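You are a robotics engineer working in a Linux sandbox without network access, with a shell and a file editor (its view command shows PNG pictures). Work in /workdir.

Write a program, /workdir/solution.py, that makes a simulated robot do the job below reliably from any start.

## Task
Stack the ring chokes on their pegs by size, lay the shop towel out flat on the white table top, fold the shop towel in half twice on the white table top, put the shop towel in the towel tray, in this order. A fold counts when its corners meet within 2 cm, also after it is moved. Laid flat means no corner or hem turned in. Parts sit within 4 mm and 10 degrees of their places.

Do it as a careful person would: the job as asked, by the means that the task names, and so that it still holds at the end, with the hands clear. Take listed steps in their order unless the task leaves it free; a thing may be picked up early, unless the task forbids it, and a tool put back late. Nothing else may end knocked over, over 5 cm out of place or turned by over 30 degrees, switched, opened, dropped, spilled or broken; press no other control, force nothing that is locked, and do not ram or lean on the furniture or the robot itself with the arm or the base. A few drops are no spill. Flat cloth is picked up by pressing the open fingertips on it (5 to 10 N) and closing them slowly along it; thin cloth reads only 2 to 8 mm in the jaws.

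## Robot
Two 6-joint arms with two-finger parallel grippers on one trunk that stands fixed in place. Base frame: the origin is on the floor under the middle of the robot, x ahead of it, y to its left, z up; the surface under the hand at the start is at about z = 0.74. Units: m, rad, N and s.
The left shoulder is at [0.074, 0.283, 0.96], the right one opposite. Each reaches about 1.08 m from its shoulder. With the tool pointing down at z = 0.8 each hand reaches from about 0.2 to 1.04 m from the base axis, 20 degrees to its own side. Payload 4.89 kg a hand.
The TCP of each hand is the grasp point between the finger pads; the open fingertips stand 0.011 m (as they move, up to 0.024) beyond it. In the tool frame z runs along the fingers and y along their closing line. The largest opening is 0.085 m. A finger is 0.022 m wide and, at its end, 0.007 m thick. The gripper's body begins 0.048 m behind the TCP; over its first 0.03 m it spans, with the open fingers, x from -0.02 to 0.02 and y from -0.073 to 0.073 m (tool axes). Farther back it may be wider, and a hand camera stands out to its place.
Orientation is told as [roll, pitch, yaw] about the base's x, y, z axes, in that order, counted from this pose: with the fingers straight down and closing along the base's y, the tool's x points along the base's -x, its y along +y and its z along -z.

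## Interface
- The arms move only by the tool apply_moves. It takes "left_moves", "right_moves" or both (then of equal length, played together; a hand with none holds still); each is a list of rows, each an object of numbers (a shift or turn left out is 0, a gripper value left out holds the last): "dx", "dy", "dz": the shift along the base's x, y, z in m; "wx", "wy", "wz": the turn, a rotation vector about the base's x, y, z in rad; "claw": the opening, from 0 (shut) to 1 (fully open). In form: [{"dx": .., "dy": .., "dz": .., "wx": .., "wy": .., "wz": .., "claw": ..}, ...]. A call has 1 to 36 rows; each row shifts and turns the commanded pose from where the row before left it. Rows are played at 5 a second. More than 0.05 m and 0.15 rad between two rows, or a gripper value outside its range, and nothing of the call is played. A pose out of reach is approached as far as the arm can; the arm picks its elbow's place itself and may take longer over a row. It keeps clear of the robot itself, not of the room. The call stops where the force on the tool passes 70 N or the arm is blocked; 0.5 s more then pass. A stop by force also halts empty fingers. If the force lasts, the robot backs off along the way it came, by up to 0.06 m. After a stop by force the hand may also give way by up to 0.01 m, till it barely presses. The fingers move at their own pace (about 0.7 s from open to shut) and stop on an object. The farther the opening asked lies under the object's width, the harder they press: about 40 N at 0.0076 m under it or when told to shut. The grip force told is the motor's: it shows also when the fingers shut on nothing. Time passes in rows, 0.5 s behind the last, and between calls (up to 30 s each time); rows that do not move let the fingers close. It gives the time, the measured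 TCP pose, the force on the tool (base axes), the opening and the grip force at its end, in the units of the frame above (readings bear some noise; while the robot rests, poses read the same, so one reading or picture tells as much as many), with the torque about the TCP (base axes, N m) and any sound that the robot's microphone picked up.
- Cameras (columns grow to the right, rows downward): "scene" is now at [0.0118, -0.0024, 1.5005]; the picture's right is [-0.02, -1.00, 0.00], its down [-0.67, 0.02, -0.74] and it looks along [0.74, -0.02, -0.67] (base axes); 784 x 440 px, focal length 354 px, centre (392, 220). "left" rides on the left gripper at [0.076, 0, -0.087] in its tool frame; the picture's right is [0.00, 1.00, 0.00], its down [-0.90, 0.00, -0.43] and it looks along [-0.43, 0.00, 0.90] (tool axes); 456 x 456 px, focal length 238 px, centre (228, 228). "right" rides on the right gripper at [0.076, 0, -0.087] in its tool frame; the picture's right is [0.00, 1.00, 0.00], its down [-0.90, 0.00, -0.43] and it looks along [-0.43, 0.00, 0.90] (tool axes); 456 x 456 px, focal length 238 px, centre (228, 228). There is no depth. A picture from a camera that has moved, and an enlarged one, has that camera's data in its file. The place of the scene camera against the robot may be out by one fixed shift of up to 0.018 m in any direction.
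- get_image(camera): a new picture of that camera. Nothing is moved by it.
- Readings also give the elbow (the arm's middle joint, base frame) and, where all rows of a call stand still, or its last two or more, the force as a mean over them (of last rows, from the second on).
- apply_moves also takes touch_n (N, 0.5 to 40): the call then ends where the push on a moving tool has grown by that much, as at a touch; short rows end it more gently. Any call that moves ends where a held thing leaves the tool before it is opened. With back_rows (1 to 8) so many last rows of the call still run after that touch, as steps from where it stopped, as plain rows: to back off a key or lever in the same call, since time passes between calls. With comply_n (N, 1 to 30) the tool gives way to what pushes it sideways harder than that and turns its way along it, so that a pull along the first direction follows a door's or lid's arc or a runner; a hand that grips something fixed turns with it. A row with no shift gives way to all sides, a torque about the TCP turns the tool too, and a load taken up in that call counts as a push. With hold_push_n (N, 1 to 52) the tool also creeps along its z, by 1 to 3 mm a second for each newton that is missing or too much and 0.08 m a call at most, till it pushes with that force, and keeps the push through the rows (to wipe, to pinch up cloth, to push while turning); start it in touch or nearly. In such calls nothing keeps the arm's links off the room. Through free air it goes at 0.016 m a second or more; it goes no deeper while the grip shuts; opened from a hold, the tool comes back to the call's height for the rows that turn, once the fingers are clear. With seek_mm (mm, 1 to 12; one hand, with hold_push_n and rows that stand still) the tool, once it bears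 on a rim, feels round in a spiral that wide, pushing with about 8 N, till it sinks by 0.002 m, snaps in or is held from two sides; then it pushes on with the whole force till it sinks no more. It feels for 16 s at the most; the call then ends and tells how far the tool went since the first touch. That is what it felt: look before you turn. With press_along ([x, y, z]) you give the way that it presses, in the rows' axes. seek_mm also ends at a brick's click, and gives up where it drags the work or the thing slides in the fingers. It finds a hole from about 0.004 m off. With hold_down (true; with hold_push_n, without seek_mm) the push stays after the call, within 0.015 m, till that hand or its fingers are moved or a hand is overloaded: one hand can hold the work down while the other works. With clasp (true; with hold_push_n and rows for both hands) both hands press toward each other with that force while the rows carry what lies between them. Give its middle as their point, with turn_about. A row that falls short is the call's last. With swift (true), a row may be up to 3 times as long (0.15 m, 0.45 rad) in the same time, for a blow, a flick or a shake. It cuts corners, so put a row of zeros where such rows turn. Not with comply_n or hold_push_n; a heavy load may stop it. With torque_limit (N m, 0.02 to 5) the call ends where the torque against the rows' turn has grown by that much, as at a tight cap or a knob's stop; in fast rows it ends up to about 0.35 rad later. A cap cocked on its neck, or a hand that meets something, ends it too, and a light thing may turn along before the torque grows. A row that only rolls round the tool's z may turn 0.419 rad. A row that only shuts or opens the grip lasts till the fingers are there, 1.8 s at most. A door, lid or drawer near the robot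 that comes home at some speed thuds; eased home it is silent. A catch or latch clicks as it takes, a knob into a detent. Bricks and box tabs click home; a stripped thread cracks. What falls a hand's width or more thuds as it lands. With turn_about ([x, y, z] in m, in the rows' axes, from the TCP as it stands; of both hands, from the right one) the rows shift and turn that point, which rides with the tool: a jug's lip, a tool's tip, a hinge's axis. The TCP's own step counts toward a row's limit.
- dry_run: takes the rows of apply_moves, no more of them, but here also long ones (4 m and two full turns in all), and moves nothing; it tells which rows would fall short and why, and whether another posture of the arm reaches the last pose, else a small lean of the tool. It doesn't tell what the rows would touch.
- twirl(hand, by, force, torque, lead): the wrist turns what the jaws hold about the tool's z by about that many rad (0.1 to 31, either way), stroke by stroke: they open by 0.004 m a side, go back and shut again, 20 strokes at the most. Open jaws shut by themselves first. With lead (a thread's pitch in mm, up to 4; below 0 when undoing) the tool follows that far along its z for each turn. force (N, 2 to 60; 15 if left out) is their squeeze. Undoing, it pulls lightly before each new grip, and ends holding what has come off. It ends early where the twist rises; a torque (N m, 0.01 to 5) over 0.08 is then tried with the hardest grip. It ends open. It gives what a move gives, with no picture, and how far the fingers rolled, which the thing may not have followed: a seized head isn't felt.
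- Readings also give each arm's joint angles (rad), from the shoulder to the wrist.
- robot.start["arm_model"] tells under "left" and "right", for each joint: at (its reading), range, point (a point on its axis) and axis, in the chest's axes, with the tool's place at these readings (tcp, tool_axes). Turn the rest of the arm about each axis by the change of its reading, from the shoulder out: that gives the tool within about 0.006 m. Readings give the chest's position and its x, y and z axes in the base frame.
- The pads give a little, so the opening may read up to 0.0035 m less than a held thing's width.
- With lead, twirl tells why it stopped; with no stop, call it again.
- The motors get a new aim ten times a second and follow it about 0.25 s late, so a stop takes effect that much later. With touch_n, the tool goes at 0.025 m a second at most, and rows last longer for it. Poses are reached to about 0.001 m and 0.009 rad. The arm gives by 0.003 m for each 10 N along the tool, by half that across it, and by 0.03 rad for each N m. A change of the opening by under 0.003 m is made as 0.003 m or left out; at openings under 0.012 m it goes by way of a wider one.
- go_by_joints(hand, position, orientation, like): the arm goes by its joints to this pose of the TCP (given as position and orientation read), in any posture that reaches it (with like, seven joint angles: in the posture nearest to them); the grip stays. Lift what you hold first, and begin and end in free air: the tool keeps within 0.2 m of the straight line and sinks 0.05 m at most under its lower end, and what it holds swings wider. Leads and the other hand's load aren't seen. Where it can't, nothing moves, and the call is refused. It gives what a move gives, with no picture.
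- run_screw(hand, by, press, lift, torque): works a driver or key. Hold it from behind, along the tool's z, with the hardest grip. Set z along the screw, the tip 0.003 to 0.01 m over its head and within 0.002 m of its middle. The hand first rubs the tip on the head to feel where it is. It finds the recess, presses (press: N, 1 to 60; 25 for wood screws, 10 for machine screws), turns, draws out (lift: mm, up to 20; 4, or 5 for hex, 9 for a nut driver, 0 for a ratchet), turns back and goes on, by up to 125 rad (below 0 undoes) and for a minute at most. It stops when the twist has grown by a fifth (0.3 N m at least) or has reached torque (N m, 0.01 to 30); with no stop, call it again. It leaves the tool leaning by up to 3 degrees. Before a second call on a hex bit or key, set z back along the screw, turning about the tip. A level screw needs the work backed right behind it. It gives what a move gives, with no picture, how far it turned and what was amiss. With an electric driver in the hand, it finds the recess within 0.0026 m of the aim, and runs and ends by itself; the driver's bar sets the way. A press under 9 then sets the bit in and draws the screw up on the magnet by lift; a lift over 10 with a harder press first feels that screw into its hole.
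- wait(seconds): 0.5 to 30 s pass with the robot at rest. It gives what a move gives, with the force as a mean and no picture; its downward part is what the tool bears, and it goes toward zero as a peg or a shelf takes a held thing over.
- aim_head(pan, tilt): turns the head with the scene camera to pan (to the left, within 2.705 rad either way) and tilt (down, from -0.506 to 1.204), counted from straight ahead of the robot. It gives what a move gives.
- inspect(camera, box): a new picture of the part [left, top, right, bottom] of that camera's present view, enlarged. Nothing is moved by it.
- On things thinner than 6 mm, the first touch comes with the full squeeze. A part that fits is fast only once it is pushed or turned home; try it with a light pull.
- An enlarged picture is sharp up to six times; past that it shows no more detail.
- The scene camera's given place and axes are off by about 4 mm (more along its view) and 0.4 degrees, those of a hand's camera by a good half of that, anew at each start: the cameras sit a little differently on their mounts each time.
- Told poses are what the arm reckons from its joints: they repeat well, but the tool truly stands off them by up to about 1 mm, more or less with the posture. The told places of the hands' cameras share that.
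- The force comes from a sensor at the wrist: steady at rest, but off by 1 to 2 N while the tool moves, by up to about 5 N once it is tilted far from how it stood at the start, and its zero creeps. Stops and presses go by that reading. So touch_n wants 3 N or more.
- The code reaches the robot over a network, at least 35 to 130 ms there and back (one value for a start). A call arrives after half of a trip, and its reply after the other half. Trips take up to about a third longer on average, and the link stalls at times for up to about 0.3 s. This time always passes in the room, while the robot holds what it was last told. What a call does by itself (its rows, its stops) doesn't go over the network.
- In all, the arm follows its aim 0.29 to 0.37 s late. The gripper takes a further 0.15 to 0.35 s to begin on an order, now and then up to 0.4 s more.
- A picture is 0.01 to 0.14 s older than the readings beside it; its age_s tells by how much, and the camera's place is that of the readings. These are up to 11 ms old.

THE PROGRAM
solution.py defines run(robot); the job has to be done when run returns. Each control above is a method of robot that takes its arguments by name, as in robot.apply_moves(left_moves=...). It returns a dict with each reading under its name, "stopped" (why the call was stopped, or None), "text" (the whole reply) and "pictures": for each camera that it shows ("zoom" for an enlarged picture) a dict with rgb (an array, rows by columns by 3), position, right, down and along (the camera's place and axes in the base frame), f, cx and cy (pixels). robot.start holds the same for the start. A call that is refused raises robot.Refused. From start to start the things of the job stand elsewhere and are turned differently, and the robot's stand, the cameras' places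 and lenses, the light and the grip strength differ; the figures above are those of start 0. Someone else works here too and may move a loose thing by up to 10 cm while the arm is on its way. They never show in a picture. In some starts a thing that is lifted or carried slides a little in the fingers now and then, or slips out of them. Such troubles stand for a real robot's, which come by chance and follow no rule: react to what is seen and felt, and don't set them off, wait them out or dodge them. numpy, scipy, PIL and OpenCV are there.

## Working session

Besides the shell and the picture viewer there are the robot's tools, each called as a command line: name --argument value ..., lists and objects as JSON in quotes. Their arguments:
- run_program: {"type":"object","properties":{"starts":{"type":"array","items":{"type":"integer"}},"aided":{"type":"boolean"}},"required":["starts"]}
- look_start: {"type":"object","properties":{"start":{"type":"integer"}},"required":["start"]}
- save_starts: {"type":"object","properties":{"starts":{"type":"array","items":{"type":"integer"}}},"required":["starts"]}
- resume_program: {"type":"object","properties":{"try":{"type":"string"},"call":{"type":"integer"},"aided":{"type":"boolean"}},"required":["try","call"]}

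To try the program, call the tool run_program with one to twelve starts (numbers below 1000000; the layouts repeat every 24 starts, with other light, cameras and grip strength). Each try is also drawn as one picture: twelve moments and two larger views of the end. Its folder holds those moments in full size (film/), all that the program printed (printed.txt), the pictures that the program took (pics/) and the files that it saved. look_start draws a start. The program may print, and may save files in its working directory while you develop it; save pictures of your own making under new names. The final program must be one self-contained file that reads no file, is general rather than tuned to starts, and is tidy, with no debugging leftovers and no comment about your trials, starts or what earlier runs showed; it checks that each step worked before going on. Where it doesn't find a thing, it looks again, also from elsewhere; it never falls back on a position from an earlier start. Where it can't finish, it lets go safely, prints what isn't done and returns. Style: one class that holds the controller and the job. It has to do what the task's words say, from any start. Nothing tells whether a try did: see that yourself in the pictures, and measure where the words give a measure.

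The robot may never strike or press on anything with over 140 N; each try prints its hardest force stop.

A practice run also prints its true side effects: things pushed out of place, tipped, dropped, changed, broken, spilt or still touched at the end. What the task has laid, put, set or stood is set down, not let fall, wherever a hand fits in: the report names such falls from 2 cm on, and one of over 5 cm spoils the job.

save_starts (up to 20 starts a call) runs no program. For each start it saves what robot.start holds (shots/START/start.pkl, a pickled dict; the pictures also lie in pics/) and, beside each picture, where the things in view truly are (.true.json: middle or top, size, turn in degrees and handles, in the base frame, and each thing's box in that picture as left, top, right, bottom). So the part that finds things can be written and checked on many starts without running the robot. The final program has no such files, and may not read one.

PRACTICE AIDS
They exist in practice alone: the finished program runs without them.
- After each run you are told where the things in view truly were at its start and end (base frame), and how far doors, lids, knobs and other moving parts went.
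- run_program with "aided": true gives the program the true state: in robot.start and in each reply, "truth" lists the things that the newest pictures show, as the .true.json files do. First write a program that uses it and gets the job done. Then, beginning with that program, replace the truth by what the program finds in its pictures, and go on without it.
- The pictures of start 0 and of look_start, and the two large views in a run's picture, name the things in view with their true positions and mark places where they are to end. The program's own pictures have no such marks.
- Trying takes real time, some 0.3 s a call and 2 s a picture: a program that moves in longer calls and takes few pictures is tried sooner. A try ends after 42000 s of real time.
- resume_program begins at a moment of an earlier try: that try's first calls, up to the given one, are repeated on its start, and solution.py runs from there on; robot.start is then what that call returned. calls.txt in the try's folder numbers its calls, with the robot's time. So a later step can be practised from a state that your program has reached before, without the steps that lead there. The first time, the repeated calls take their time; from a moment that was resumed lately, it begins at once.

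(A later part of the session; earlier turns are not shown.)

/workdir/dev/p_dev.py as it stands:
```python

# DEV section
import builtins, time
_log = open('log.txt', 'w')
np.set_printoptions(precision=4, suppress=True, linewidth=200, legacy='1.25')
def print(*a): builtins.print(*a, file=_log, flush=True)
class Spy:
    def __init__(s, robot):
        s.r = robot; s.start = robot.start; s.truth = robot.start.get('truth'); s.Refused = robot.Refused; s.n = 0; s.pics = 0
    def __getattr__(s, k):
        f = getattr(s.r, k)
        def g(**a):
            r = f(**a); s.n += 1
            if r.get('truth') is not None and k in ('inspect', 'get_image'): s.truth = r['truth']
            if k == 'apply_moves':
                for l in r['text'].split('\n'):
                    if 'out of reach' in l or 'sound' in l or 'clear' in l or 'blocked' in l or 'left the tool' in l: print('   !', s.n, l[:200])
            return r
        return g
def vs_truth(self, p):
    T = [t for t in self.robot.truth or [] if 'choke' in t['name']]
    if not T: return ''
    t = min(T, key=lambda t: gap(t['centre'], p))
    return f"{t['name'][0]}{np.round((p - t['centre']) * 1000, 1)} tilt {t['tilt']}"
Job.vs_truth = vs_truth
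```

View /workdir/dev/v.png

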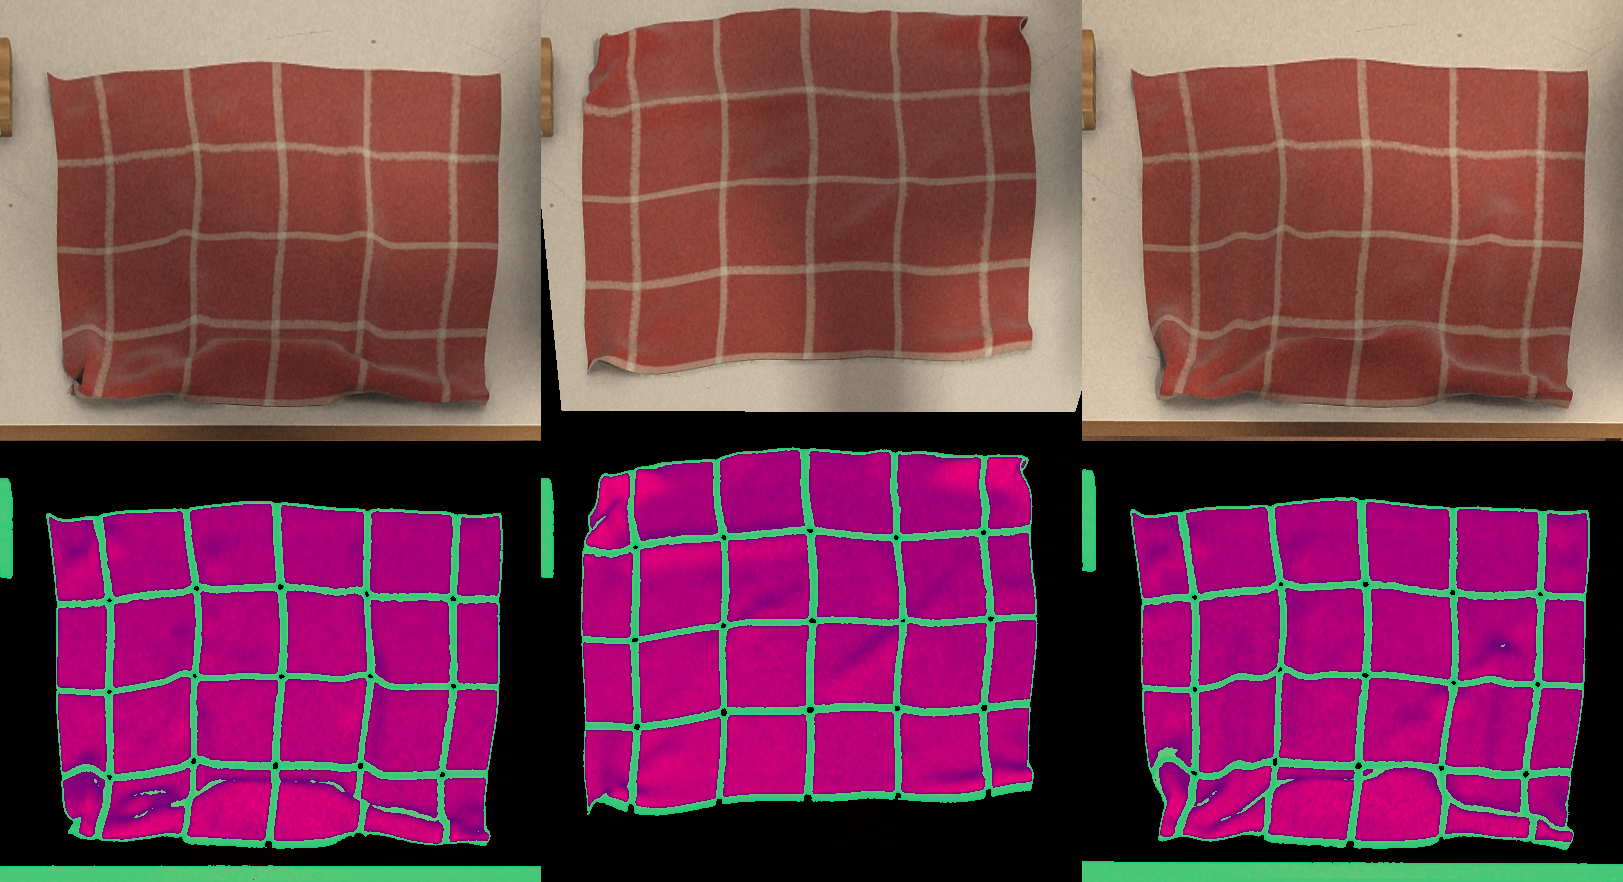

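```bash
cd /workdir && ls dev && wc -l dev/*.py && cat dev/mk.sh && cat dev/p_head.py
```

```text
base.py
cat.py
col.py
e1.py
e2.py
e3.py
e4.py
ik.py
kin.py
m0.png
m1.png
m_rings.py
mk.sh
mont.py
off.py
p_core.py
p_dev.py
p_head.py
p_rings.py
sum1.py
t1.py
t2.py
t3.py
t4.py
t5.py
t6.py
t7.py
v.png
v2.png
x1.py
x_base.py
   77 dev/base.py
   13 dev/cat.py
   33 dev/col.py
   19 dev/e1.py
   26 dev/e2.py
   56 dev/e3.py
   33 dev/e4.py
   31 dev/ik.py
   27 dev/kin.py
   14 dev/m_rings.py
   15 dev/mont.py
    8 dev/off.py
  232 dev/p_core.py
   25 dev/p_dev.py
  141 dev/p_head.py
  376 dev/p_rings.py
   11 dev/sum1.py
   27 dev/t1.py
   15 dev/t2.py
    8 dev/t3.py
    4 dev/t4.py
   28 dev/t5.py
   12 dev/t6.py
   11 dev/t7.py
   21 dev/x1.py
   70 dev/x_base.py
 1333 total
#!/bin/bash
# mk.sh main.py : dev build with logging
cd /workdir/dev; cat p_head.py p_core.py p_rings.py $(ls p_towel.py p_main.py 2>/dev/null) p_dev.py "$@" > ../solution.py; python3 -m py_compile ../solution.py
"""Stack the ring chokes on their pegs, lay the shop towel flat, fold it twice, put it in the tray.

A pose is (x, y, z, yaw, lean_x, lean_y): the TCP, the turn about the vertical, and the lean of
the fingers away from straight down, as a horizontal vector whose length is the angle.
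Pictures are read by colour relative to the white table top, which cancels shadows and casts.
"""
from types import SimpleNamespace

import cv2
import numpy as np
from scipy import ndimage, optimize
from scipy.spatial.transform import Rotation

HANDS = ("left", "right")
ROW_KEYS = ("dx", "dy", "dz", "wx", "wy", "wz")
PARK = {"left": (0.50, 0.42, 1.02, 0, 0, 0), "right": (0.46, -0.55, 1.02, 0, 0, 0)}
FULL_OPENING = 0.085
TIP = 0.024                                    # shut fingertips beyond the TCP
TABLE_HEIGHT = 0.74                            # first guess; it is measured by touch
BOARD_THICKNESS = 0.018
CHOKE_NAMES = ("small", "medium", "large")
CHOKE_RADIUS = (0.0173, 0.0222, 0.0274)
CHOKE_HEIGHT = (0.013, 0.016, 0.018)
TOWEL_LENGTH, TOWEL_WIDTH = 0.455, 0.34


def unit(v):
    return np.asarray(v, float) / np.linalg.norm(v)


def heading(angle):
    return np.array([np.cos(angle), np.sin(angle)])


def bearing(v):
    return np.arctan2(v[1], v[0])


def left_of(v):
    return np.array([-v[1], v[0]])


def gap(a, b):
    return float(np.linalg.norm(np.subtract(a, b)))


def disc(radius):
    size = 2 * int(round(radius)) + 1
    return cv2.getStructuringElement(cv2.MORPH_ELLIPSE, (size, size))


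def morph(mask, operation, radius):
    return cv2.morphologyEx(mask.astype(np.uint8), operation, disc(radius)) > 0


def blobs(mask, least=1):
    """The connected parts of a mask with at least so many cells, largest first."""
    labels, _ = ndimage.label(mask)
    sizes = np.bincount(labels.ravel())[1:]
    return [labels == i + 1 for i in np.argsort(-sizes) if sizes[i] >= least]


def turn_of(pose):
    return Rotation.from_rotvec([pose[5], -pose[4], 0]) * Rotation.from_rotvec([0, 0, pose[3]])


def finger_axis(pose):
    return turn_of(pose).apply([0, 0, -1])


def tip_length(opening):
    """How far the fingertips stand beyond the TCP at an opening."""
    return TIP - 0.057 + np.sqrt(0.057 ** 2 - (opening / 2 - 0.0065) ** 2)


def pose_at(point, yaw, lean=(0, 0), beyond=TIP):
    """The pose that puts the spot `beyond` the TCP at a point."""
    pose = np.r_[point, yaw, lean].astype(float)
    pose[:3] -= beyond * finger_axis(pose)
    return pose


def project(pic, points):
    local = (np.asarray(points) - pic.position) @ pic.axes.T
    return pic.centre + pic.f * local[..., :2] / np.maximum(local[..., 2:], 1e-3)


def rays(pic, pixels):
    local = (np.asarray(pixels, float) - pic.centre) / pic.f
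    return local @ pic.axes[:2] + pic.axes[2]


def on_level(pic, pixels, z):
    """Where the rays through some pixels meet the height z."""
    ray = rays(pic, pixels)
    return pic.position + ray * (z - pic.position[2]) / np.minimum(ray[..., 2:], -1e-3)


def read(image, pixels):
    """An image's values at a 2-D array of pixels; NaN outside of it."""
    return cv2.remap(image.astype(np.float32), (pixels - 0.5).astype(np.float32), None,
                     cv2.INTER_LINEAR, borderValue=(np.nan,) * 4)


def top_view(pic, middle, half, z, cell):
    """A picture's colours redrawn on a level grid, whose first index runs along x."""
    counts = np.round(np.broadcast_to(half, 2) / cell).astype(int)
    steps = [np.arange(-n, n + 1) * cell for n in counts]
    xy = np.stack(np.meshgrid(*steps, indexing="ij"), -1) + np.asarray(middle)[:2]
    colours = read(pic.colours, project(pic, np.dstack([xy, np.full(xy.shape[:2], z)])))
    return SimpleNamespace(xy=xy, cell=cell, colours=colours)


def cell_values(view, grid, points):
    """The values of a top view's grid at some points."""
    index = (np.asarray(points)[..., :2] - view.xy[0, 0]) / view.cell
    return ndimage.map_coordinates(grid.astype(float), np.moveaxis(np.atleast_2d(index), -1, 0),
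                                   order=1, mode="nearest")


def is_table(colours, tolerance=0.06):
    return (np.hypot(colours[..., 0], colours[..., 1]) < tolerance) & (colours[..., 2] > -0.95)


def is_copper(colours):
    return (colours[..., 0] > 0.33) & (colours[..., 1] > 0.22)


def is_wood(colours):
    red, yellow = colours[..., 0], colours[..., 1]
    return (yellow > 0.14) & (red > 0.3 * yellow) & (red < 1.05 * yellow) & (red < 0.33)


def is_red(colours):
    return (colours[..., 0] > 0.33) & (colours[..., 1] < 0.3 * colours[..., 0])


def is_blue(colours):
    return (colours[..., 0] < -0.11) & (colours[..., 1] < -0.11)
```

```bash
cd /workdir && cat dev/p_core.py
```

```text
class Job:
    def __init__(self, robot):
        self.robot = robot
        self.now = robot.start
        self.table_z = TABLE_HEIGHT
        self.table = None                      # (near, right) and (far, left) corner of the top
        self.mount = {camera: np.zeros(6) for camera in HANDS + ("scene",)}
        self.white = {}
        self.scene = robot.start["pictures"]["scene"]
        self.hand_view = {hand: self.camera_in_tool(hand) for hand in HANDS}
        self.overview = None
        self.pegs = None
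        self.board = None

    # ---------------------------------------------------------------- moving

    def pose(self, hand):
        turn = Rotation.from_euler("xyz", self.now[f"{hand}_orientation"])
        axis = turn.apply([0, 0, -1])
        lean = axis[:2] * np.arccos(np.clip(-axis[2], -1, 1)) / max(np.hypot(*axis[:2]), 1e-9)
        yaw = (turn_of(np.r_[0, 0, 0, 0, lean]).inv() * turn).as_rotvec()[2]
        return np.r_[self.now[f"{hand}_position"], yaw, lean]

    def opening(self, hand):
        return self.now[f"{hand}_gripper_width"]

    def force(self, hand):
        return np.array(self.now[f"{hand}_force"])

    def play(self, rows, **options):
        """Play rows for one or both hands; returns why they were stopped, or None."""
        for first in range(0, max(map(len, rows.values())), 36):
            calls = {f"{hand}_moves": part[first:first + 36] for hand, part in rows.items()}
            self.now = self.robot.apply_moves(**calls, **options)
            if self.now["stopped"]:
                return self.now["stopped"]
        return None

    def move(self, paths, step=0.048, opening=None, rest=1, **options):
        """Lead the hands together through their poses; returns why they were stopped, or None."""
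        legs = {hand: np.vstack([self.pose(hand), path]) for hand, path in paths.items()}
        spans = np.array([np.diff(leg, axis=0) for leg in legs.values()])
        turns = np.abs(spans[..., 3]) + np.linalg.norm(spans[..., 4:], axis=-1)
        needed = np.maximum(np.linalg.norm(spans[..., :3], axis=-1) / step, turns / 0.145)
        marks = np.r_[0, np.cumsum(np.maximum(np.ceil(needed.max(axis=0)), 1))]
        rows = {}
        for hand, leg in legs.items():
            poses = np.array([np.interp(np.arange(marks[-1] + 1), marks, part) for part in leg.T]).T
            shifts = [np.r_[b[:3] - a[:3], (turn_of(b) * turn_of(a).inv()).as_rotvec()]
                      for a, b in zip(poses, poses[1:])] + [np.zeros(6)] * rest
            rows[hand] = [dict(zip(ROW_KEYS, map(float, shift))) for shift in shifts]
            if opening is not None:
                rows[hand][0]["claw"] = min(1.0, opening / FULL_OPENING)
        return self.play(rows, **options)

    def grip(self, hands, opening):
        return self.play({hand: [{"claw": min(1.0, opening / FULL_OPENING)}] for hand in hands})

    def shifted(self, hand, shift):
        return self.pose(hand) + np.r_[shift, 0, 0, 0]

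    def settle_at(self, hand, pose):
        """Bring the hand exactly to a pose that it is already close to."""
        for _ in range(3):
            if gap(self.pose(hand)[:3], pose[:3]) < 0.0004:
                break
            self.move({hand: [pose]})

    def spare_reach(self, hand, pose):
        """How much farther the arm could stretch at a pose; below zero it is out of reach."""
        model = self.robot.start["arm_model"][hand]
        points, normal = np.array(model["point"]), unit(model["axis"][1])
        links = np.diff(points[[1, 3, 4]], axis=0)
        arm = np.linalg.norm(links - np.outer(links @ normal, normal), axis=1).sum()
        sideways = (points[5] - points[0]) @ normal
        axis = finger_axis(pose)
        wrist = pose[:3] - (points[5][2] - model["tcp"][2]) * axis
        wrist = wrist - self.robot.start["chest position"] - points[0]
        plane = bearing(wrist) - np.arcsin(sideways / np.hypot(*wrist[:2]))
        normal = np.r_[left_of(heading(plane)), 0]
        wrist = wrist - sideways * normal - gap(points[6][:2], points[5][:2]) * unit(np.cross(axis, normal))
        return arm - 0.003 - np.linalg.norm(wrist)

    def outward(self, hand, point):
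        return unit(np.asarray(point)[:2] - self.robot.start["arm_model"][hand]["point"][0][:2])

    def within_reach(self, hand, pose, direction=None):
        """The pose, leaned about the fingertips just enough to be reached; None if it can't be."""
        pose = np.asarray(pose, float)
        tip = pose[:3] + TIP * finger_axis(pose)
        direction = self.outward(hand, tip) if direction is None else direction
        for angle in np.arange(0, 0.9, 0.03):
            leaned = pose_at(tip, pose[3], pose[4:] + angle * direction)
            if self.spare_reach(hand, leaned) > 0:
                return leaned
        return None

    def travel(self, goals, opening=None, height=0.10):
        """Go to poses by way of a safe height of the fingertips over the table."""
        paths = {}
        for hand, goal in goals.items():
            ends = np.array([self.pose(hand), goal], float)
            ends[:, 2] = np.maximum(ends[:, 2], self.table_z + height + TIP)
            ends = [self.within_reach(hand, end) for end in ends]
            if any(end is None for end in ends):
                raise RuntimeError(f"{np.round(goal[:3], 2)} is out of the {hand} hand's reach")
            paths[hand] = ends + [goal]
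        return self.move(paths, opening=opening)

    def park(self, hands=HANDS):
        away = {hand: PARK[hand] for hand in hands if gap(self.pose(hand), PARK[hand]) > 0.02}
        if away:
            self.travel(away)

    # ---------------------------------------------------------------- looking

    def camera_in_tool(self, hand):
        told = self.robot.start["pictures"][hand]
        back = Rotation.from_euler("xyz", self.robot.start[f"{hand}_orientation"]).inv()
        return SimpleNamespace(
            position=back.apply(told["position"] - np.array(self.robot.start[f"{hand}_position"])),
            axes=back.apply([told["right"], told["down"], told["along"]]),
            f=told["f"], centre=np.array([told["cx"], told["cy"]]), shape=told["rgb"].shape)

    @staticmethod
    def mounted(told, mount):
        """A picture's camera, corrected by a shift and a turn in its own axes."""
        axes = np.array([told["right"], told["down"], told["along"]])
        return SimpleNamespace(position=told["position"] + mount[:3] @ axes,
                               axes=Rotation.from_rotvec(mount[3:]).as_matrix() @ axes,
                               f=told["f"], centre=np.array([told["cx"], told["cy"]]), told=told)

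    def develop(self, camera, told):
        """A picture with its corrected camera and its (red, yellow, light) relative to the table."""
        pic = self.mounted(told, self.mount[camera])
        logs = np.log(told["rgb"].astype(np.float32) + 4)
        colours = np.dstack([logs[..., 0] - logs[..., 1], logs[..., 1] - logs[..., 2], logs.max(axis=2)])
        colours = cv2.GaussianBlur(colours, (0, 0), 1.0)
        pixels = np.stack(np.meshgrid(*(np.arange(0, n, 3) for n in colours.shape[1::-1])), -1)
        spots = on_level(pic, pixels, self.table_z)[..., :2]
        low, high = self.table if self.table is not None else ((0.6, -0.5), (1.1, 0.5))
        seen = colours[::3, ::3][((spots > low) & (spots < high)).all(axis=-1)]
        white = self.white.get(camera, np.array([0.1, 0.1, 4.7]))
        near = np.hypot(*(seen[:, :2] - white[:2]).T) < (0.05 if camera in self.white else 0.2)
        seen = seen[near & (seen[:, 2] > white[2] - 0.6)]
        if len(seen) > 1000:
            counts, reds, yellows = np.histogram2d(seen[:, 0], seen[:, 1], bins=24)
            i, j = np.unravel_index(ndimage.gaussian_filter(counts, 1).argmax(), counts.shape)
            white = np.median(seen[np.hypot(seen[:, 0] - reds[i], seen[:, 1] - yellows[j]) < 0.04], axis=0)
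            self.white[camera] = white
        pic.colours = colours - white.astype(np.float32)
        return pic

    def look(self, camera, points):
        """An enlarged picture of the part of a camera's view that holds some points."""
        if camera == "scene":
            lens, shape = self.mounted(self.scene, self.mount[camera]), self.scene["rgb"].shape
        else:
            fixed, pose = self.hand_view[camera], self.pose(camera)
            lens = SimpleNamespace(position=pose[:3] + turn_of(pose).apply(fixed.position), f=fixed.f,
                                   axes=turn_of(pose).apply(fixed.axes), centre=fixed.centre)
            shape = fixed.shape
        pixels, size = project(lens, points), np.array(shape[1::-1])
        span = size * np.clip((np.ptp(pixels, axis=0) / size).max(), 1 / 6, 1)
        corner = np.clip((pixels.min(axis=0) + pixels.max(axis=0) - span) / 2, 0, size - span)
        reply = self.robot.inspect(camera=camera, box=[int(v) for v in np.r_[corner, corner + span]])
        return self.develop(camera, reply["pictures"]["zoom"])

    def look_around(self, camera, middle, half, z=None):
        corners = np.asarray(middle)[:2] + half * np.array([[1, 1], [1, -1], [-1, 1], [-1, -1]])
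        return self.look(camera, np.c_[corners, np.full(4, self.table_z if z is None else z)])

    def find_table(self, pic):
        view = top_view(pic, (0.9, 0), (0.6, 1.1), self.table_z, 0.004)
        parts = blobs(morph(is_table(view.colours, 0.035), cv2.MORPH_OPEN, 4), 5000)
        if not parts:
            return None
        top = morph(parts[0], cv2.MORPH_CLOSE, 8)
        bounds = []
        for axis in (0, 1):
            values = np.ma.array(view.xy[..., axis], mask=~top)
            bounds.append([np.percentile(values.min(axis=axis).compressed(), 35),
                           np.percentile(values.max(axis=axis).compressed(), 65)])
        return np.array(bounds).T

    def face_table(self):
        """Turn the head to the table and find the edges of its top."""
        self.park()
        for pan in (0.0, -0.4, 0.4):
            self.now = self.robot.aim_head(pan=pan, tilt=0.75)
            self.now = self.robot.wait(seconds=0.5)
            self.scene = self.robot.get_image(camera="scene")["pictures"]["scene"]
            self.table = self.find_table(self.develop("scene", self.scene))
            if self.table is not None:
                return
        raise RuntimeError("the white table top was not found")

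    def survey(self):
        """With the hands out of the way, a top view of the whole table."""
        self.park()
        middle, half = self.table.mean(axis=0), np.ptp(self.table, axis=0) / 2
        pic = self.look_around("scene", middle, half)
        self.overview = self.table_view(pic, middle, half, self.table_z + 0.008, 0.002)
        return pic

    def table_view(self, pic, middle, half, z, cell):
        """A top view in which all that lies beyond the table's edges is blank."""
        view = top_view(pic, middle, half, z, cell)
        below = on_level(pic, project(pic, np.dstack([view.xy, np.full(view.xy.shape[:2], z)])), self.table_z)
        inside = (below[..., :2] > self.table[0] + 0.004) & (below[..., :2] < self.table[1] - 0.004)
        view.colours[~inside.all(axis=-1)] = np.nan
        return view

    def free_spot(self, hand, near, radius):
        """The bare spot of the table nearest to a point that the hand reaches with ease."""
        view = self.overview
        room = ndimage.distance_transform_edt(np.pad(is_table(view.colours), 1))[1:-1, 1:-1] * view.cell
        spots, room = view.xy[::4, ::4].reshape(-1, 2), room[::4, ::4].ravel()
        cost = np.linalg.norm(spots - near[:2], axis=1) + 30 * np.maximum(radius - room, 0)
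        for spot in spots[np.argsort(cost)]:
            beside_pegs = self.pegs and min(gap(spot, peg.xy) for peg in self.pegs) < 0.11
            if not beside_pegs and self.spare_reach(hand, np.r_[spot, self.table_z + 0.15, 0, 0, 0]) > 0.02:
                return spot
        raise RuntimeError("there is no free spot on the table")

    def feel_table(self, near):
        spot = self.free_spot("left", near, 0.06)
        self.travel({"left": pose_at(np.r_[spot, self.table_z + 0.03], 0)}, opening=0.02)
        if not self.move({"left": [self.shifted("left", (0, 0, -0.06))]}, step=0.004, touch_n=4):
            raise RuntimeError("the table was not felt where it was seen")
        self.table_z = self.pose("left")[2] - tip_length(self.opening("left")) + 0.0003
```

```bash
cd /workdir && cat dev/p_rings.py
```

```text
    # ---------------------------------------------------------------- finding chokes and pegs

    @staticmethod
    def choke_outline(pic, centre, size):
        """The pixels of the outer outline of a level choke."""
        tube = CHOKE_HEIGHT[size] / 2
        out = np.c_[heading(np.linspace(0, 2 * np.pi, 48, endpoint=False)).T, np.zeros(48)]
        core = centre + (CHOKE_RADIUS[size] - tube) * out
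        sight = core - pic.position
        slope = np.arctan2((sight * out).sum(axis=1), -sight[:, 2])
        return project(pic, core + tube * (np.cos(slope)[:, None] * out + np.outer(np.sin(slope), [0, 0, 1])))

    def fit_choke(self, pic, centre, size, search=0.006):
        """Shift a level choke till its outline lies on the edge of its colour in a picture."""
        centre = np.array(centre, float)
        scale = pic.f / ((centre - pic.position) @ pic.axes[2])
        tinted = morph(pic.colours[..., 0] + pic.colours[..., 1] > 0.34, cv2.MORPH_CLOSE, max(1, 0.0012 * scale))
        for reach in np.maximum((search, search / 2, 0.002), 2.5 / scale):
            outline = self.choke_outline(pic, centre, size)
            normals = (np.roll(outline, 1, axis=0) - np.roll(outline, -1, axis=0))[:, ::-1] * (1, -1)
            normals /= np.linalg.norm(normals, axis=1, keepdims=True)
            normals *= np.sign((normals[0] * (outline[0] - outline.mean(axis=0))).sum())
            steps = np.linspace(-reach, reach, 25) * scale
            profile = read(tinted, outline[:, None] + normals[:, None] * steps[:, None])
            profile = np.maximum.accumulate(profile[:, ::-1], axis=1)
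            good = (profile[:, 0] < 0.2) & (profile[:, -1] > 0.8)
            if good.sum() < 10:
                return SimpleNamespace(centre=centre, size=size, quality=0.0)
            offsets = (profile[good].mean(axis=1) - 0.5) * 2 * reach
            slopes = [((self.choke_outline(pic, centre + 1e-4 * axis, size) - outline) * normals).sum(axis=1)
                      for axis in np.eye(3)[:2]]
            design = np.c_[np.transpose(slopes)[good] / (1e-4 * scale), np.ones(good.sum())]
            weights = np.ones(len(offsets))
            for _ in range(5):
                change = np.linalg.lstsq(np.vstack([design * weights[:, None], np.eye(3) * 0.3]),
                                         np.r_[offsets * weights, 0, 0, 0], rcond=None)[0]
                weights = 1 / np.hypot(1, (offsets - design @ change) / 0.0005)
            centre[:2] += change[:2]
        fitting = np.abs(offsets - design @ change) < max(0.0008, 0.7 / scale)
        return SimpleNamespace(centre=centre, size=size, swell=change[2],
                               quality=fitting.sum() / len(outline) * (abs(change[2]) < 0.0022))

    def find_chokes(self, pic, view):
        """The chokes that lie loose in a top view. One that is partly hidden has a low quality."""
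        copper = morph(morph(is_copper(view.colours), cv2.MORPH_CLOSE, 0.003 / view.cell),
                       cv2.MORPH_OPEN, 0.002 / view.cell)
        depth = ndimage.distance_transform_edt(ndimage.binary_fill_holes(copper)) * view.cell
        chokes = []
        while depth.max() > 0.0055:
            spot = view.xy[np.unravel_index(ndimage.gaussian_filter(depth, 1).argmax(), depth.shape)]
            fits = [self.fit_choke(pic, np.r_[spot, self.table_z + height / 2], size)
                    for size, height in enumerate(CHOKE_HEIGHT)]
            choke = max(fits, key=lambda fit: fit.quality)
            if choke.quality < 0.3:
                choke.centre[:2] = spot
            depth[np.linalg.norm(view.xy - spot, axis=-1) < CHOKE_RADIUS[choke.size] + 0.008] = 0
            if not self.on_peg(pic, choke.centre):
                chokes.append(choke)
        return chokes

    def on_peg(self, pic, point):
        """Whether a point of a picture is in line with one of the pegs."""
        heights = np.linspace(self.table_z + BOARD_THICKNESS, self.table_z + 0.075, 12)
        line = on_level(pic, project(pic, point), heights[:, None])[:, :2]
        return any(np.linalg.norm(line - peg.xy, axis=1).min() < CHOKE_RADIUS[size]
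                   for size, peg in enumerate(self.pegs or []))

    def calibrate(self, scene_pic):
        """Correct the places of all three cameras from their pictures of the same chokes."""
        chokes = [choke for choke in self.find_chokes(scene_pic, self.overview) if choke.quality > 0.4]
        if len(chokes) < 3:
            return
        spots = np.array([choke.centre for choke in chokes])
        middle = spots[:, :2].mean(axis=0)
        pics = [("scene", scene_pic)]
        for hand, shift, height, yaw in (("left", (-0.08, 0.0), 0.20, 0.0), ("left", (0, 0.12), 0.18, -1.5),
                                         ("left", (0.03, 0.03), 0.11, 1.5), ("left", (0, -0.1), 0.16, 1.5),
                                         ("right", (-0.06, -0.12), 0.20, 0.0), ("right", (0, -0.12), 0.15, 1.5)):
            goal = self.within_reach(hand, np.r_[middle + shift, self.table_z + height, yaw, 0, 0])
            self.park([other for other in HANDS if other != hand])
            self.travel({hand: goal}, opening=FULL_OPENING)
            pics.append((hand, self.look(hand, spots)))
        self.park(["right"])
        sightings = []
        for camera, pic in pics:
            view = self.table_view(pic, middle, 0.3, self.table_z + 0.008, 0.0015)
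            for found in self.find_chokes(pic, view):
                index = np.linalg.norm(spots - found.centre, axis=1).argmin()
                if found.quality > 0.6 and found.size == chokes[index].size and gap(found.centre, spots[index]) < 0.04:
                    sightings.append((camera, pic.told, project(pic, found.centre), index))
        cameras = list(self.mount)
        spread = np.array([[0.012 if camera == "scene" else 0.003] * 3 + [0.006] * 3 for camera in cameras])

        def misfit(values):
            mounts, shifts = values[:18].reshape(3, 6), values[18:].reshape(-1, 2)
            errors = [(mounts / spread).ravel(), shifts.ravel() / 0.05]
            for camera, told, pixel, index in sightings:
                seen = on_level(self.mounted(told, mounts[cameras.index(camera)]), pixel, spots[index, 2])
                errors.append((seen[:2] - spots[index, :2] - shifts[index]) / (0.001 if camera == "scene" else 0.0004))
            return np.concatenate(errors)

        solved = optimize.least_squares(misfit, np.zeros(18 + 2 * len(spots)), loss="soft_l1", x_scale=0.003)
        self.mount = dict(zip(cameras, solved.x[:18].reshape(3, 6)))

    def find_board(self, pic):
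        """The peg board's middle and rough pegs, from the tips that stand out against the table."""
        view = self.table_view(pic, self.table.mean(axis=0), np.ptp(self.table, axis=0) / 2,
                               self.table_z + BOARD_THICKNESS, 0.001)
        parts = blobs(morph(is_wood(view.colours), cv2.MORPH_CLOSE, 2), 8000)
        if not parts:
            return None
        wood = ndimage.binary_fill_holes(parts[0])
        body = morph(wood, cv2.MORPH_OPEN, 18)
        corners = cv2.boxPoints(cv2.minAreaRect(view.xy[body].astype(np.float32))).astype(float)
        along = unit(max(corners[1] - corners[0], corners[2] - corners[1], key=np.linalg.norm))
        across = left_of(along) * np.sign(left_of(along) @ (corners[0] - pic.position[:2]))
        middle = corners.mean(axis=0)
        tips = wood & ((view.xy - middle) @ across > ((corners - middle) @ across).max() + 0.002)
        sight = middle - pic.position[:2]
        middle = middle + across * BOARD_THICKNESS / 2 * (sight @ across) / (pic.position[2] - self.table_z)
        pegs = []
        for tip in blobs(tips, 15)[:3]:
            sight = unit(view.xy[tip].mean(axis=0) - pic.position[:2])
            xy = pic.position[:2] + sight * ((middle - pic.position[:2]) @ across) / (sight @ across)
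            pegs.append(SimpleNamespace(xy=xy, radius=np.ptp(view.xy[tip] @ left_of(sight)) / 2, count=0))
        if len(pegs) < 3:
            return None
        half = np.abs((corners - middle) @ np.transpose([across, left_of(across)])).mean(axis=0)
        return SimpleNamespace(middle=middle, across=across, half=half), sorted(pegs, key=lambda peg: peg.radius)

    def sight_peg(self, pic, peg):
        """A peg's tip against the table: the upright plane it stands in, its radius and its top."""
        sight = unit(peg.xy - pic.position[:2])
        sides, heights = np.arange(-80, 81) * 0.00025, self.table_z + np.arange(120, 420) * 0.00025
        points = np.zeros((len(heights), len(sides), 3))
        points[..., :2], points[..., 2] = peg.xy + np.outer(sides, left_of(sight)), heights[:, None]
        colours = read(pic.colours, project(pic, points))
        wood, bare = colours[..., 1] > 0.16, is_table(colours, 0.1)
        widths = wood.sum(axis=1) * 0.00025
        flanked = bare[:, :12].all(axis=1) & bare[:, -12:].all(axis=1)
        rows = flanked & (widths > 0.002) & ~is_copper(colours).any(axis=1)
        if rows.sum() < 24 or not bare[np.flatnonzero(rows).max():][8:16].all():
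            return None
        end = heights[rows].max()
        radius = np.median(widths[rows & (heights > end - 0.02)]) / 2
        full = rows & (np.abs(widths / 2 - radius) < 0.0005)
        if full.sum() < 12:
            return None
        xy = peg.xy + np.median((wood[full] @ sides) / wood[full].sum(axis=1)) * left_of(sight)
        top = end - radius * (pic.position[2] - end) / gap(xy, pic.position[:2])
        return SimpleNamespace(normal=left_of(sight), xy=xy, radius=radius, top=top)

    def find_pegs(self):
        """Find the board from afar, then each peg from several sides; the thinnest comes first."""
        found = self.find_board(self.survey())
        if found:
            found = self.find_board(self.look_around("scene", found[0].middle, 0.16)) or found
        for y in np.linspace(self.table[1, 1] - 0.2, self.table[0, 1] + 0.2, 4):
            if not found:
                hand = "left" if y > -0.1 else "right"
                self.park()
                self.travel({hand: pose_at((self.table[0, 0] + 0.1, y, self.table_z + 0.2), 0, (0.4, 0))})
                found = self.find_board(self.look_around(hand, (self.table[:, 0].mean(), y), 0.3))
        if not found:
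            raise RuntimeError("the peg board was not found")
        self.park(["right"])
        self.board, pegs = found
        pics = []
        for angle in (0.6, 0.0, -0.6, -0.3, 0.3, 0.8, -0.8):
            yaw = bearing(self.board.across) + angle
            pose = np.r_[self.board.middle - 0.075 * heading(yaw), self.table_z + 0.14, yaw, 0.6 * heading(yaw)]
            self.travel({"left": pose}, opening=FULL_OPENING)
            pics.append(self.look("left", [np.r_[peg.xy + side * 0.03 * left_of(self.board.across), self.table_z + 0.06]
                                           for peg in pegs for side in (-1, 1)]))
            if len(pics) >= 3 and all([self.place_peg(peg, pics) for peg in pegs]):
                self.pegs = sorted(pegs, key=lambda peg: peg.radius)
                return
        raise RuntimeError("the pegs could not be measured")

    def place_peg(self, peg, pics):
        for _ in range(2):
            seen = [sighting for sighting in (self.sight_peg(pic, peg) for pic in pics) if sighting]
            normals = np.array([sighting.normal for sighting in seen])
            if len(seen) < 3 or np.linalg.svd(normals)[1].min() < 0.4:
                return False
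            offsets = np.array([sighting.normal @ sighting.xy for sighting in seen])
            peg.xy = np.linalg.lstsq(normals, offsets, rcond=None)[0]
            peg.radius = np.median([sighting.radius for sighting in seen])
            peg.top = np.median([sighting.top for sighting in seen])
        return np.median(np.abs(normals @ peg.xy - offsets)) < 0.001

    # ---------------------------------------------------------------- stacking

    def room_for_fingers(self, choke, yaw, others, from_cloth):
        """The least gap between the hand, open around a choke, and what stands near it."""
        def spots(widths, depths):
            return np.array([choke.centre[:2] + side * width * left_of(heading(yaw)) + depth * heading(yaw)
                             for side in (-1, 1) for width in widths for depth in depths])

        tips = spots(CHOKE_RADIUS[choke.size] + np.array([0.002, 0.009, 0.017]), (-0.011, 0, 0.011))
        body = np.vstack([spots((0, 0.035, 0.073), (-0.02, 0.02)), spots((0.02,), (-0.06, -0.09))])
        over_board = (tips - self.board.middle) @ np.transpose([self.board.across, left_of(self.board.across)])
        gaps = [(np.abs(over_board) - self.board.half).max(axis=1).min(),
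                cell_values(self.overview, from_cloth, tips).min()]
        gaps += [np.linalg.norm(tips - other.centre[:2], axis=1).min() - CHOKE_RADIUS[other.size] for other in others]
        gaps += [np.linalg.norm(body - peg.xy, axis=1).min() - (CHOKE_RADIUS[size] if peg.count else peg.radius)
                 for size, peg in enumerate(self.pegs)]
        return min(gaps)

    def grasp_pose(self, centre, size, yaw):
        """The pose whose pads shut on a choke's middle, leaned about the closing line if it is far."""
        beyond = tip_length(2 * CHOKE_RADIUS[size]) - CHOKE_HEIGHT[size] / 2 + 0.0015
        away = heading(yaw) * np.sign(heading(yaw) @ self.outward("left", centre))
        for angle in np.arange(0, 0.8, 0.04):
            pose = pose_at(centre, yaw, angle * away, beyond - 0.011 * np.tan(angle))
            if self.spare_reach("left", pose + (0, 0, 0.03, 0, 0, 0)) > 0.002:
                return pose
        return None

    def plan_grasp(self, choke, others):
        """The best way to take a choke, with the room that it leaves the fingers."""
        cloth = morph(is_red(self.overview.colours), cv2.MORPH_OPEN, 1)
        cloth = morph(cloth, cv2.MORPH_CLOSE, 8) if cloth.sum() > 500 else cloth & False
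        from_cloth = ndimage.distance_transform_edt(~cloth) * self.overview.cell - 0.006
        plans = []
        for yaw in np.radians(np.arange(-120, 121, 10)):
            pose = self.grasp_pose(choke.centre, choke.size, yaw)
            if pose is not None:
                room = self.room_for_fingers(choke, yaw, others, from_cloth)
                cost = 0.02 * np.hypot(*pose[4:]) + 0.0005 * abs(yaw - np.pi / 2) - min(room, 0.012)
                plans.append(SimpleNamespace(choke=choke, pose=pose, room=room, cost=cost))
        return min(plans, key=lambda plan: plan.cost, default=None)

    def pick_choke(self, plan):
        """Look at a choke from close by and take it; returns its middle in the hand's axes, or None."""
        size, centre = plan.choke.size, plan.choke.centre
        width = 2 * CHOKE_RADIUS[size]
        self.travel({"left": self.within_reach("left", plan.pose + (0, 0, 0.085, 0, 0, 0))},
                    opening=width + np.clip(2 * plan.room + 0.004, 0.008, 0.016), height=0.085)
        seen = self.fit_choke(self.look_around("left", centre, 0.05), centre, size, search=0.008)
        print("  hover", np.round((seen.centre - centre) * 1000, 1), round(seen.quality, 2), self.vs_truth(seen.centre))  # DEV
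        if seen.quality < 0.35:
            return None
        pose = plan.pose + np.r_[seen.centre - centre, 0, 0, 0]
        self.move({"left": [pose + (0, 0, 0.028, 0, 0, 0)]})
        self.settle_at("left", pose + (0, 0, 0.028, 0, 0, 0))
        self.move({"left": [pose]}, step=0.005, touch_n=5)
        if self.pose("left")[2] > pose[2] + 0.003:
            print("  blocked", self.pose("left") - pose)  # DEV
            return None
        self.grip(["left"], 0)
        pose = self.pose("left")
        print("  width", self.opening("left"), self.now["left_grasp_force"], np.round((pose - plan.pose)[:3] * 1000, 1))  # DEV
        if abs(self.opening("left") - width) > 0.004:
            self.grip(["left"], width + 0.012)
            return None
        return turn_of(pose).inv().apply(seen.centre - pose[:3]) * (1, 0, 1)

    def holds_choke(self, size):
        return abs(self.opening("left") - 2 * CHOKE_RADIUS[size]) < 0.005

    @staticmethod
    def carrying(grasp, held, centre, yaw):
        """The pose with another yaw that has a held choke level at some place."""
        pose = np.r_[centre, yaw, Rotation.from_rotvec([0, 0, yaw - grasp[3]]).apply(np.r_[grasp[4:], 0])[:2]]
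        pose[:3] -= turn_of(pose).apply(held)
        return pose

    def set_choke_down(self, size, grasp, held):
        """Put a held choke on a free spot of the table, to be taken anew."""
        spot = self.free_spot("left", self.board.middle - 0.16 * self.board.across, 0.06)
        self.travel({"left": self.carrying(grasp, held, np.r_[spot, self.table_z + 0.04], grasp[3])})
        self.move({"left": [self.shifted("left", (0, 0, -0.05))]}, step=0.005, touch_n=4)
        self.grip(["left"], 2 * CHOKE_RADIUS[size] + 0.014)

    def thread_choke(self, size, over, held):
        """Lower a held choke from over its peg onto the stack; tells whether it came to rest there."""
        peg, height = self.pegs[size], CHOKE_HEIGHT[size]
        seat = self.table_z + BOARD_THICKNESS + (peg.count + 0.5) * height - turn_of(over).apply(held)[2]
        for attempt in range(3):
            if attempt:
                self.play({"left": [{}, {}]}, hold_push_n=6, seek_mm=4, press_along=[0, 0, -1])
                print("  seek", self.now["text"].split(chr(10))[0][:250], self.now["stopped"], self.pose("left")[2] - seat)  # DEV
            if self.pose("left")[2] > seat + 0.001:
                self.move({"left": [self.shifted("left", (0, 0, seat - 0.004 - self.pose("left")[2]))]},
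                          step=0.005, touch_n=4)
            print("  thread", np.round((self.pose("left")[2] - seat) * 1000, 1), self.force("left"), np.round((self.pose("left") - over)[:2] * 1000, 1))  # DEV
            if not self.holds_choke(size):
                return False
            if self.pose("left")[2] < seat + 0.003:
                peg.xy = peg.xy + np.clip((self.pose("left") - over)[:2] / 2, -0.001, 0.001)
                return True
        return False

    def stack_choke(self, plan):
        """Take one choke to its peg; tells whether it is on."""
        size, peg = plan.choke.size, self.pegs[plan.choke.size]
        held = self.pick_choke(plan)
        if held is None:
            return False
        grasp = self.pose("left")
        clear = max(other.top for other in self.pegs) + CHOKE_HEIGHT[size] / 2 + 0.008
        yaws = bearing(self.board.across) + np.array([-1, 1]) * np.pi / 2
        yaw = min(yaws, key=lambda yaw: abs(yaw - grasp[3]))
        before = np.r_[peg.xy - 0.11 * self.board.across, clear]
        self.travel({"left": self.carrying(grasp, held, before, yaw)}, height=0.08)
        if not self.holds_choke(size):
            print("  LOST")  # DEV
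            return False
        pose = self.pose("left")
        centre = pose[:3] + turn_of(pose).apply(held)
        seen = self.fit_choke(self.look_around("left", centre, 0.04, centre[2]), centre, size)
        slid = turn_of(pose).inv().apply(seen.centre - centre)
        print("  in hand", np.round(slid * 1000, 1), round(seen.quality, 2), self.vs_truth(centre))  # DEV
        over = self.carrying(grasp, held, np.r_[peg.xy, clear], yaw)
        if self.spare_reach("left", over) < 0 or np.hypot(*grasp[4:]) > 0.35:
            self.set_choke_down(size, grasp, held)
            return False
        self.move({"left": [over, over - (0, 0, clear - peg.top - CHOKE_HEIGHT[size] / 2 - 0.004, 0, 0, 0)]}, rest=2)
        self.settle_at("left", np.r_[over[:2], self.pose("left")[2], over[3:]])
        threaded = self.thread_choke(size, over, held)
        if threaded:
            self.grip(["left"], 2 * CHOKE_RADIUS[size] + 0.012)
            peg.count += 1
        self.move({"left": [np.r_[self.pose("left")[:2], over[2:]]]})
        if not threaded and self.holds_choke(size):
            self.set_choke_down(size, grasp, held)
        return threaded

    def free_choke(self, choke):
        """Press on a choke that is hemmed in or partly covered and slide it into the open."""
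        view, spot = self.overview, choke.centre[:2]
        own = np.linalg.norm(view.xy - spot, axis=-1) < CHOKE_RADIUS[choke.size] + 0.012
        bare = is_table(view.colours, 0.1) | (own & morph(is_copper(view.colours), cv2.MORPH_DILATE, 3))
        room = ndimage.distance_transform_edt(morph(bare, cv2.MORPH_CLOSE, 2))
        way = max(heading(np.arange(0, 2 * np.pi, np.pi / 8)).T,
                  key=lambda way: cell_values(view, room, spot + np.outer((0.015, 0.03, 0.05), way)).sum())
        yaw = (bearing(way) + np.pi) % np.pi - np.pi / 2
        print("free", spot, way)  # DEV
        self.travel({"left": self.within_reach("left", pose_at(np.r_[spot, self.table_z + 0.035], yaw))}, opening=0)
        self.move({"left": [self.shifted("left", (0, 0, -0.03))]}, step=0.004, touch_n=4)
        if self.pose("left")[2] - TIP > self.table_z + 0.006:
            self.move({"left": [self.shifted("left", np.r_[0.05 * way, 0])]}, step=0.006, hold_push_n=4)

    def loose_chokes(self):
        """The chokes off the pegs, as the head sees them or else a hand that looks behind the stacks."""
        chokes = self.find_chokes(self.survey(), self.overview)
        if chokes:
            return chokes
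        behind = self.board.middle + 0.08 * self.board.across
        self.travel({"left": self.within_reach("left", np.r_[behind, self.table_z + 0.2, 0, 0, 0])},
                    opening=FULL_OPENING)
        pic = self.look_around("left", behind, 0.16)
        return self.find_chokes(pic, self.table_view(pic, behind, 0.16, self.table_z + 0.008, 0.002))

    def stack_chokes(self):
        """Stack loose chokes till no more are seen; those that the stacks would hide go first."""
        for _ in range(12):
            chokes = self.loose_chokes()
            print("survey", [(c.size, round(c.quality, 2), self.vs_truth(c.centre)) for c in chokes])  # DEV
            if not chokes:
                return
            while chokes:
                plans = [self.plan_grasp(choke, [other for other in chokes if other is not choke])
                         for choke in chokes if choke.quality > 0.4]
                plans = [plan for plan in plans if plan and plan.room > 0]
                if not plans:
                    self.free_choke(chokes[0])
                    break
                plan = min(plans, key=lambda plan: plan.cost - 0.05 * plan.pose[:2] @ self.board.across)
                chokes = [choke for choke in chokes if choke is not plan.choke]
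                print("choke", plan.choke.size, np.round(plan.pose, 3), round(plan.room, 3), self.now["t"])  # DEV
                if not self.stack_choke(plan):
                    break
        raise RuntimeError("not all ring chokes are on their pegs")
```

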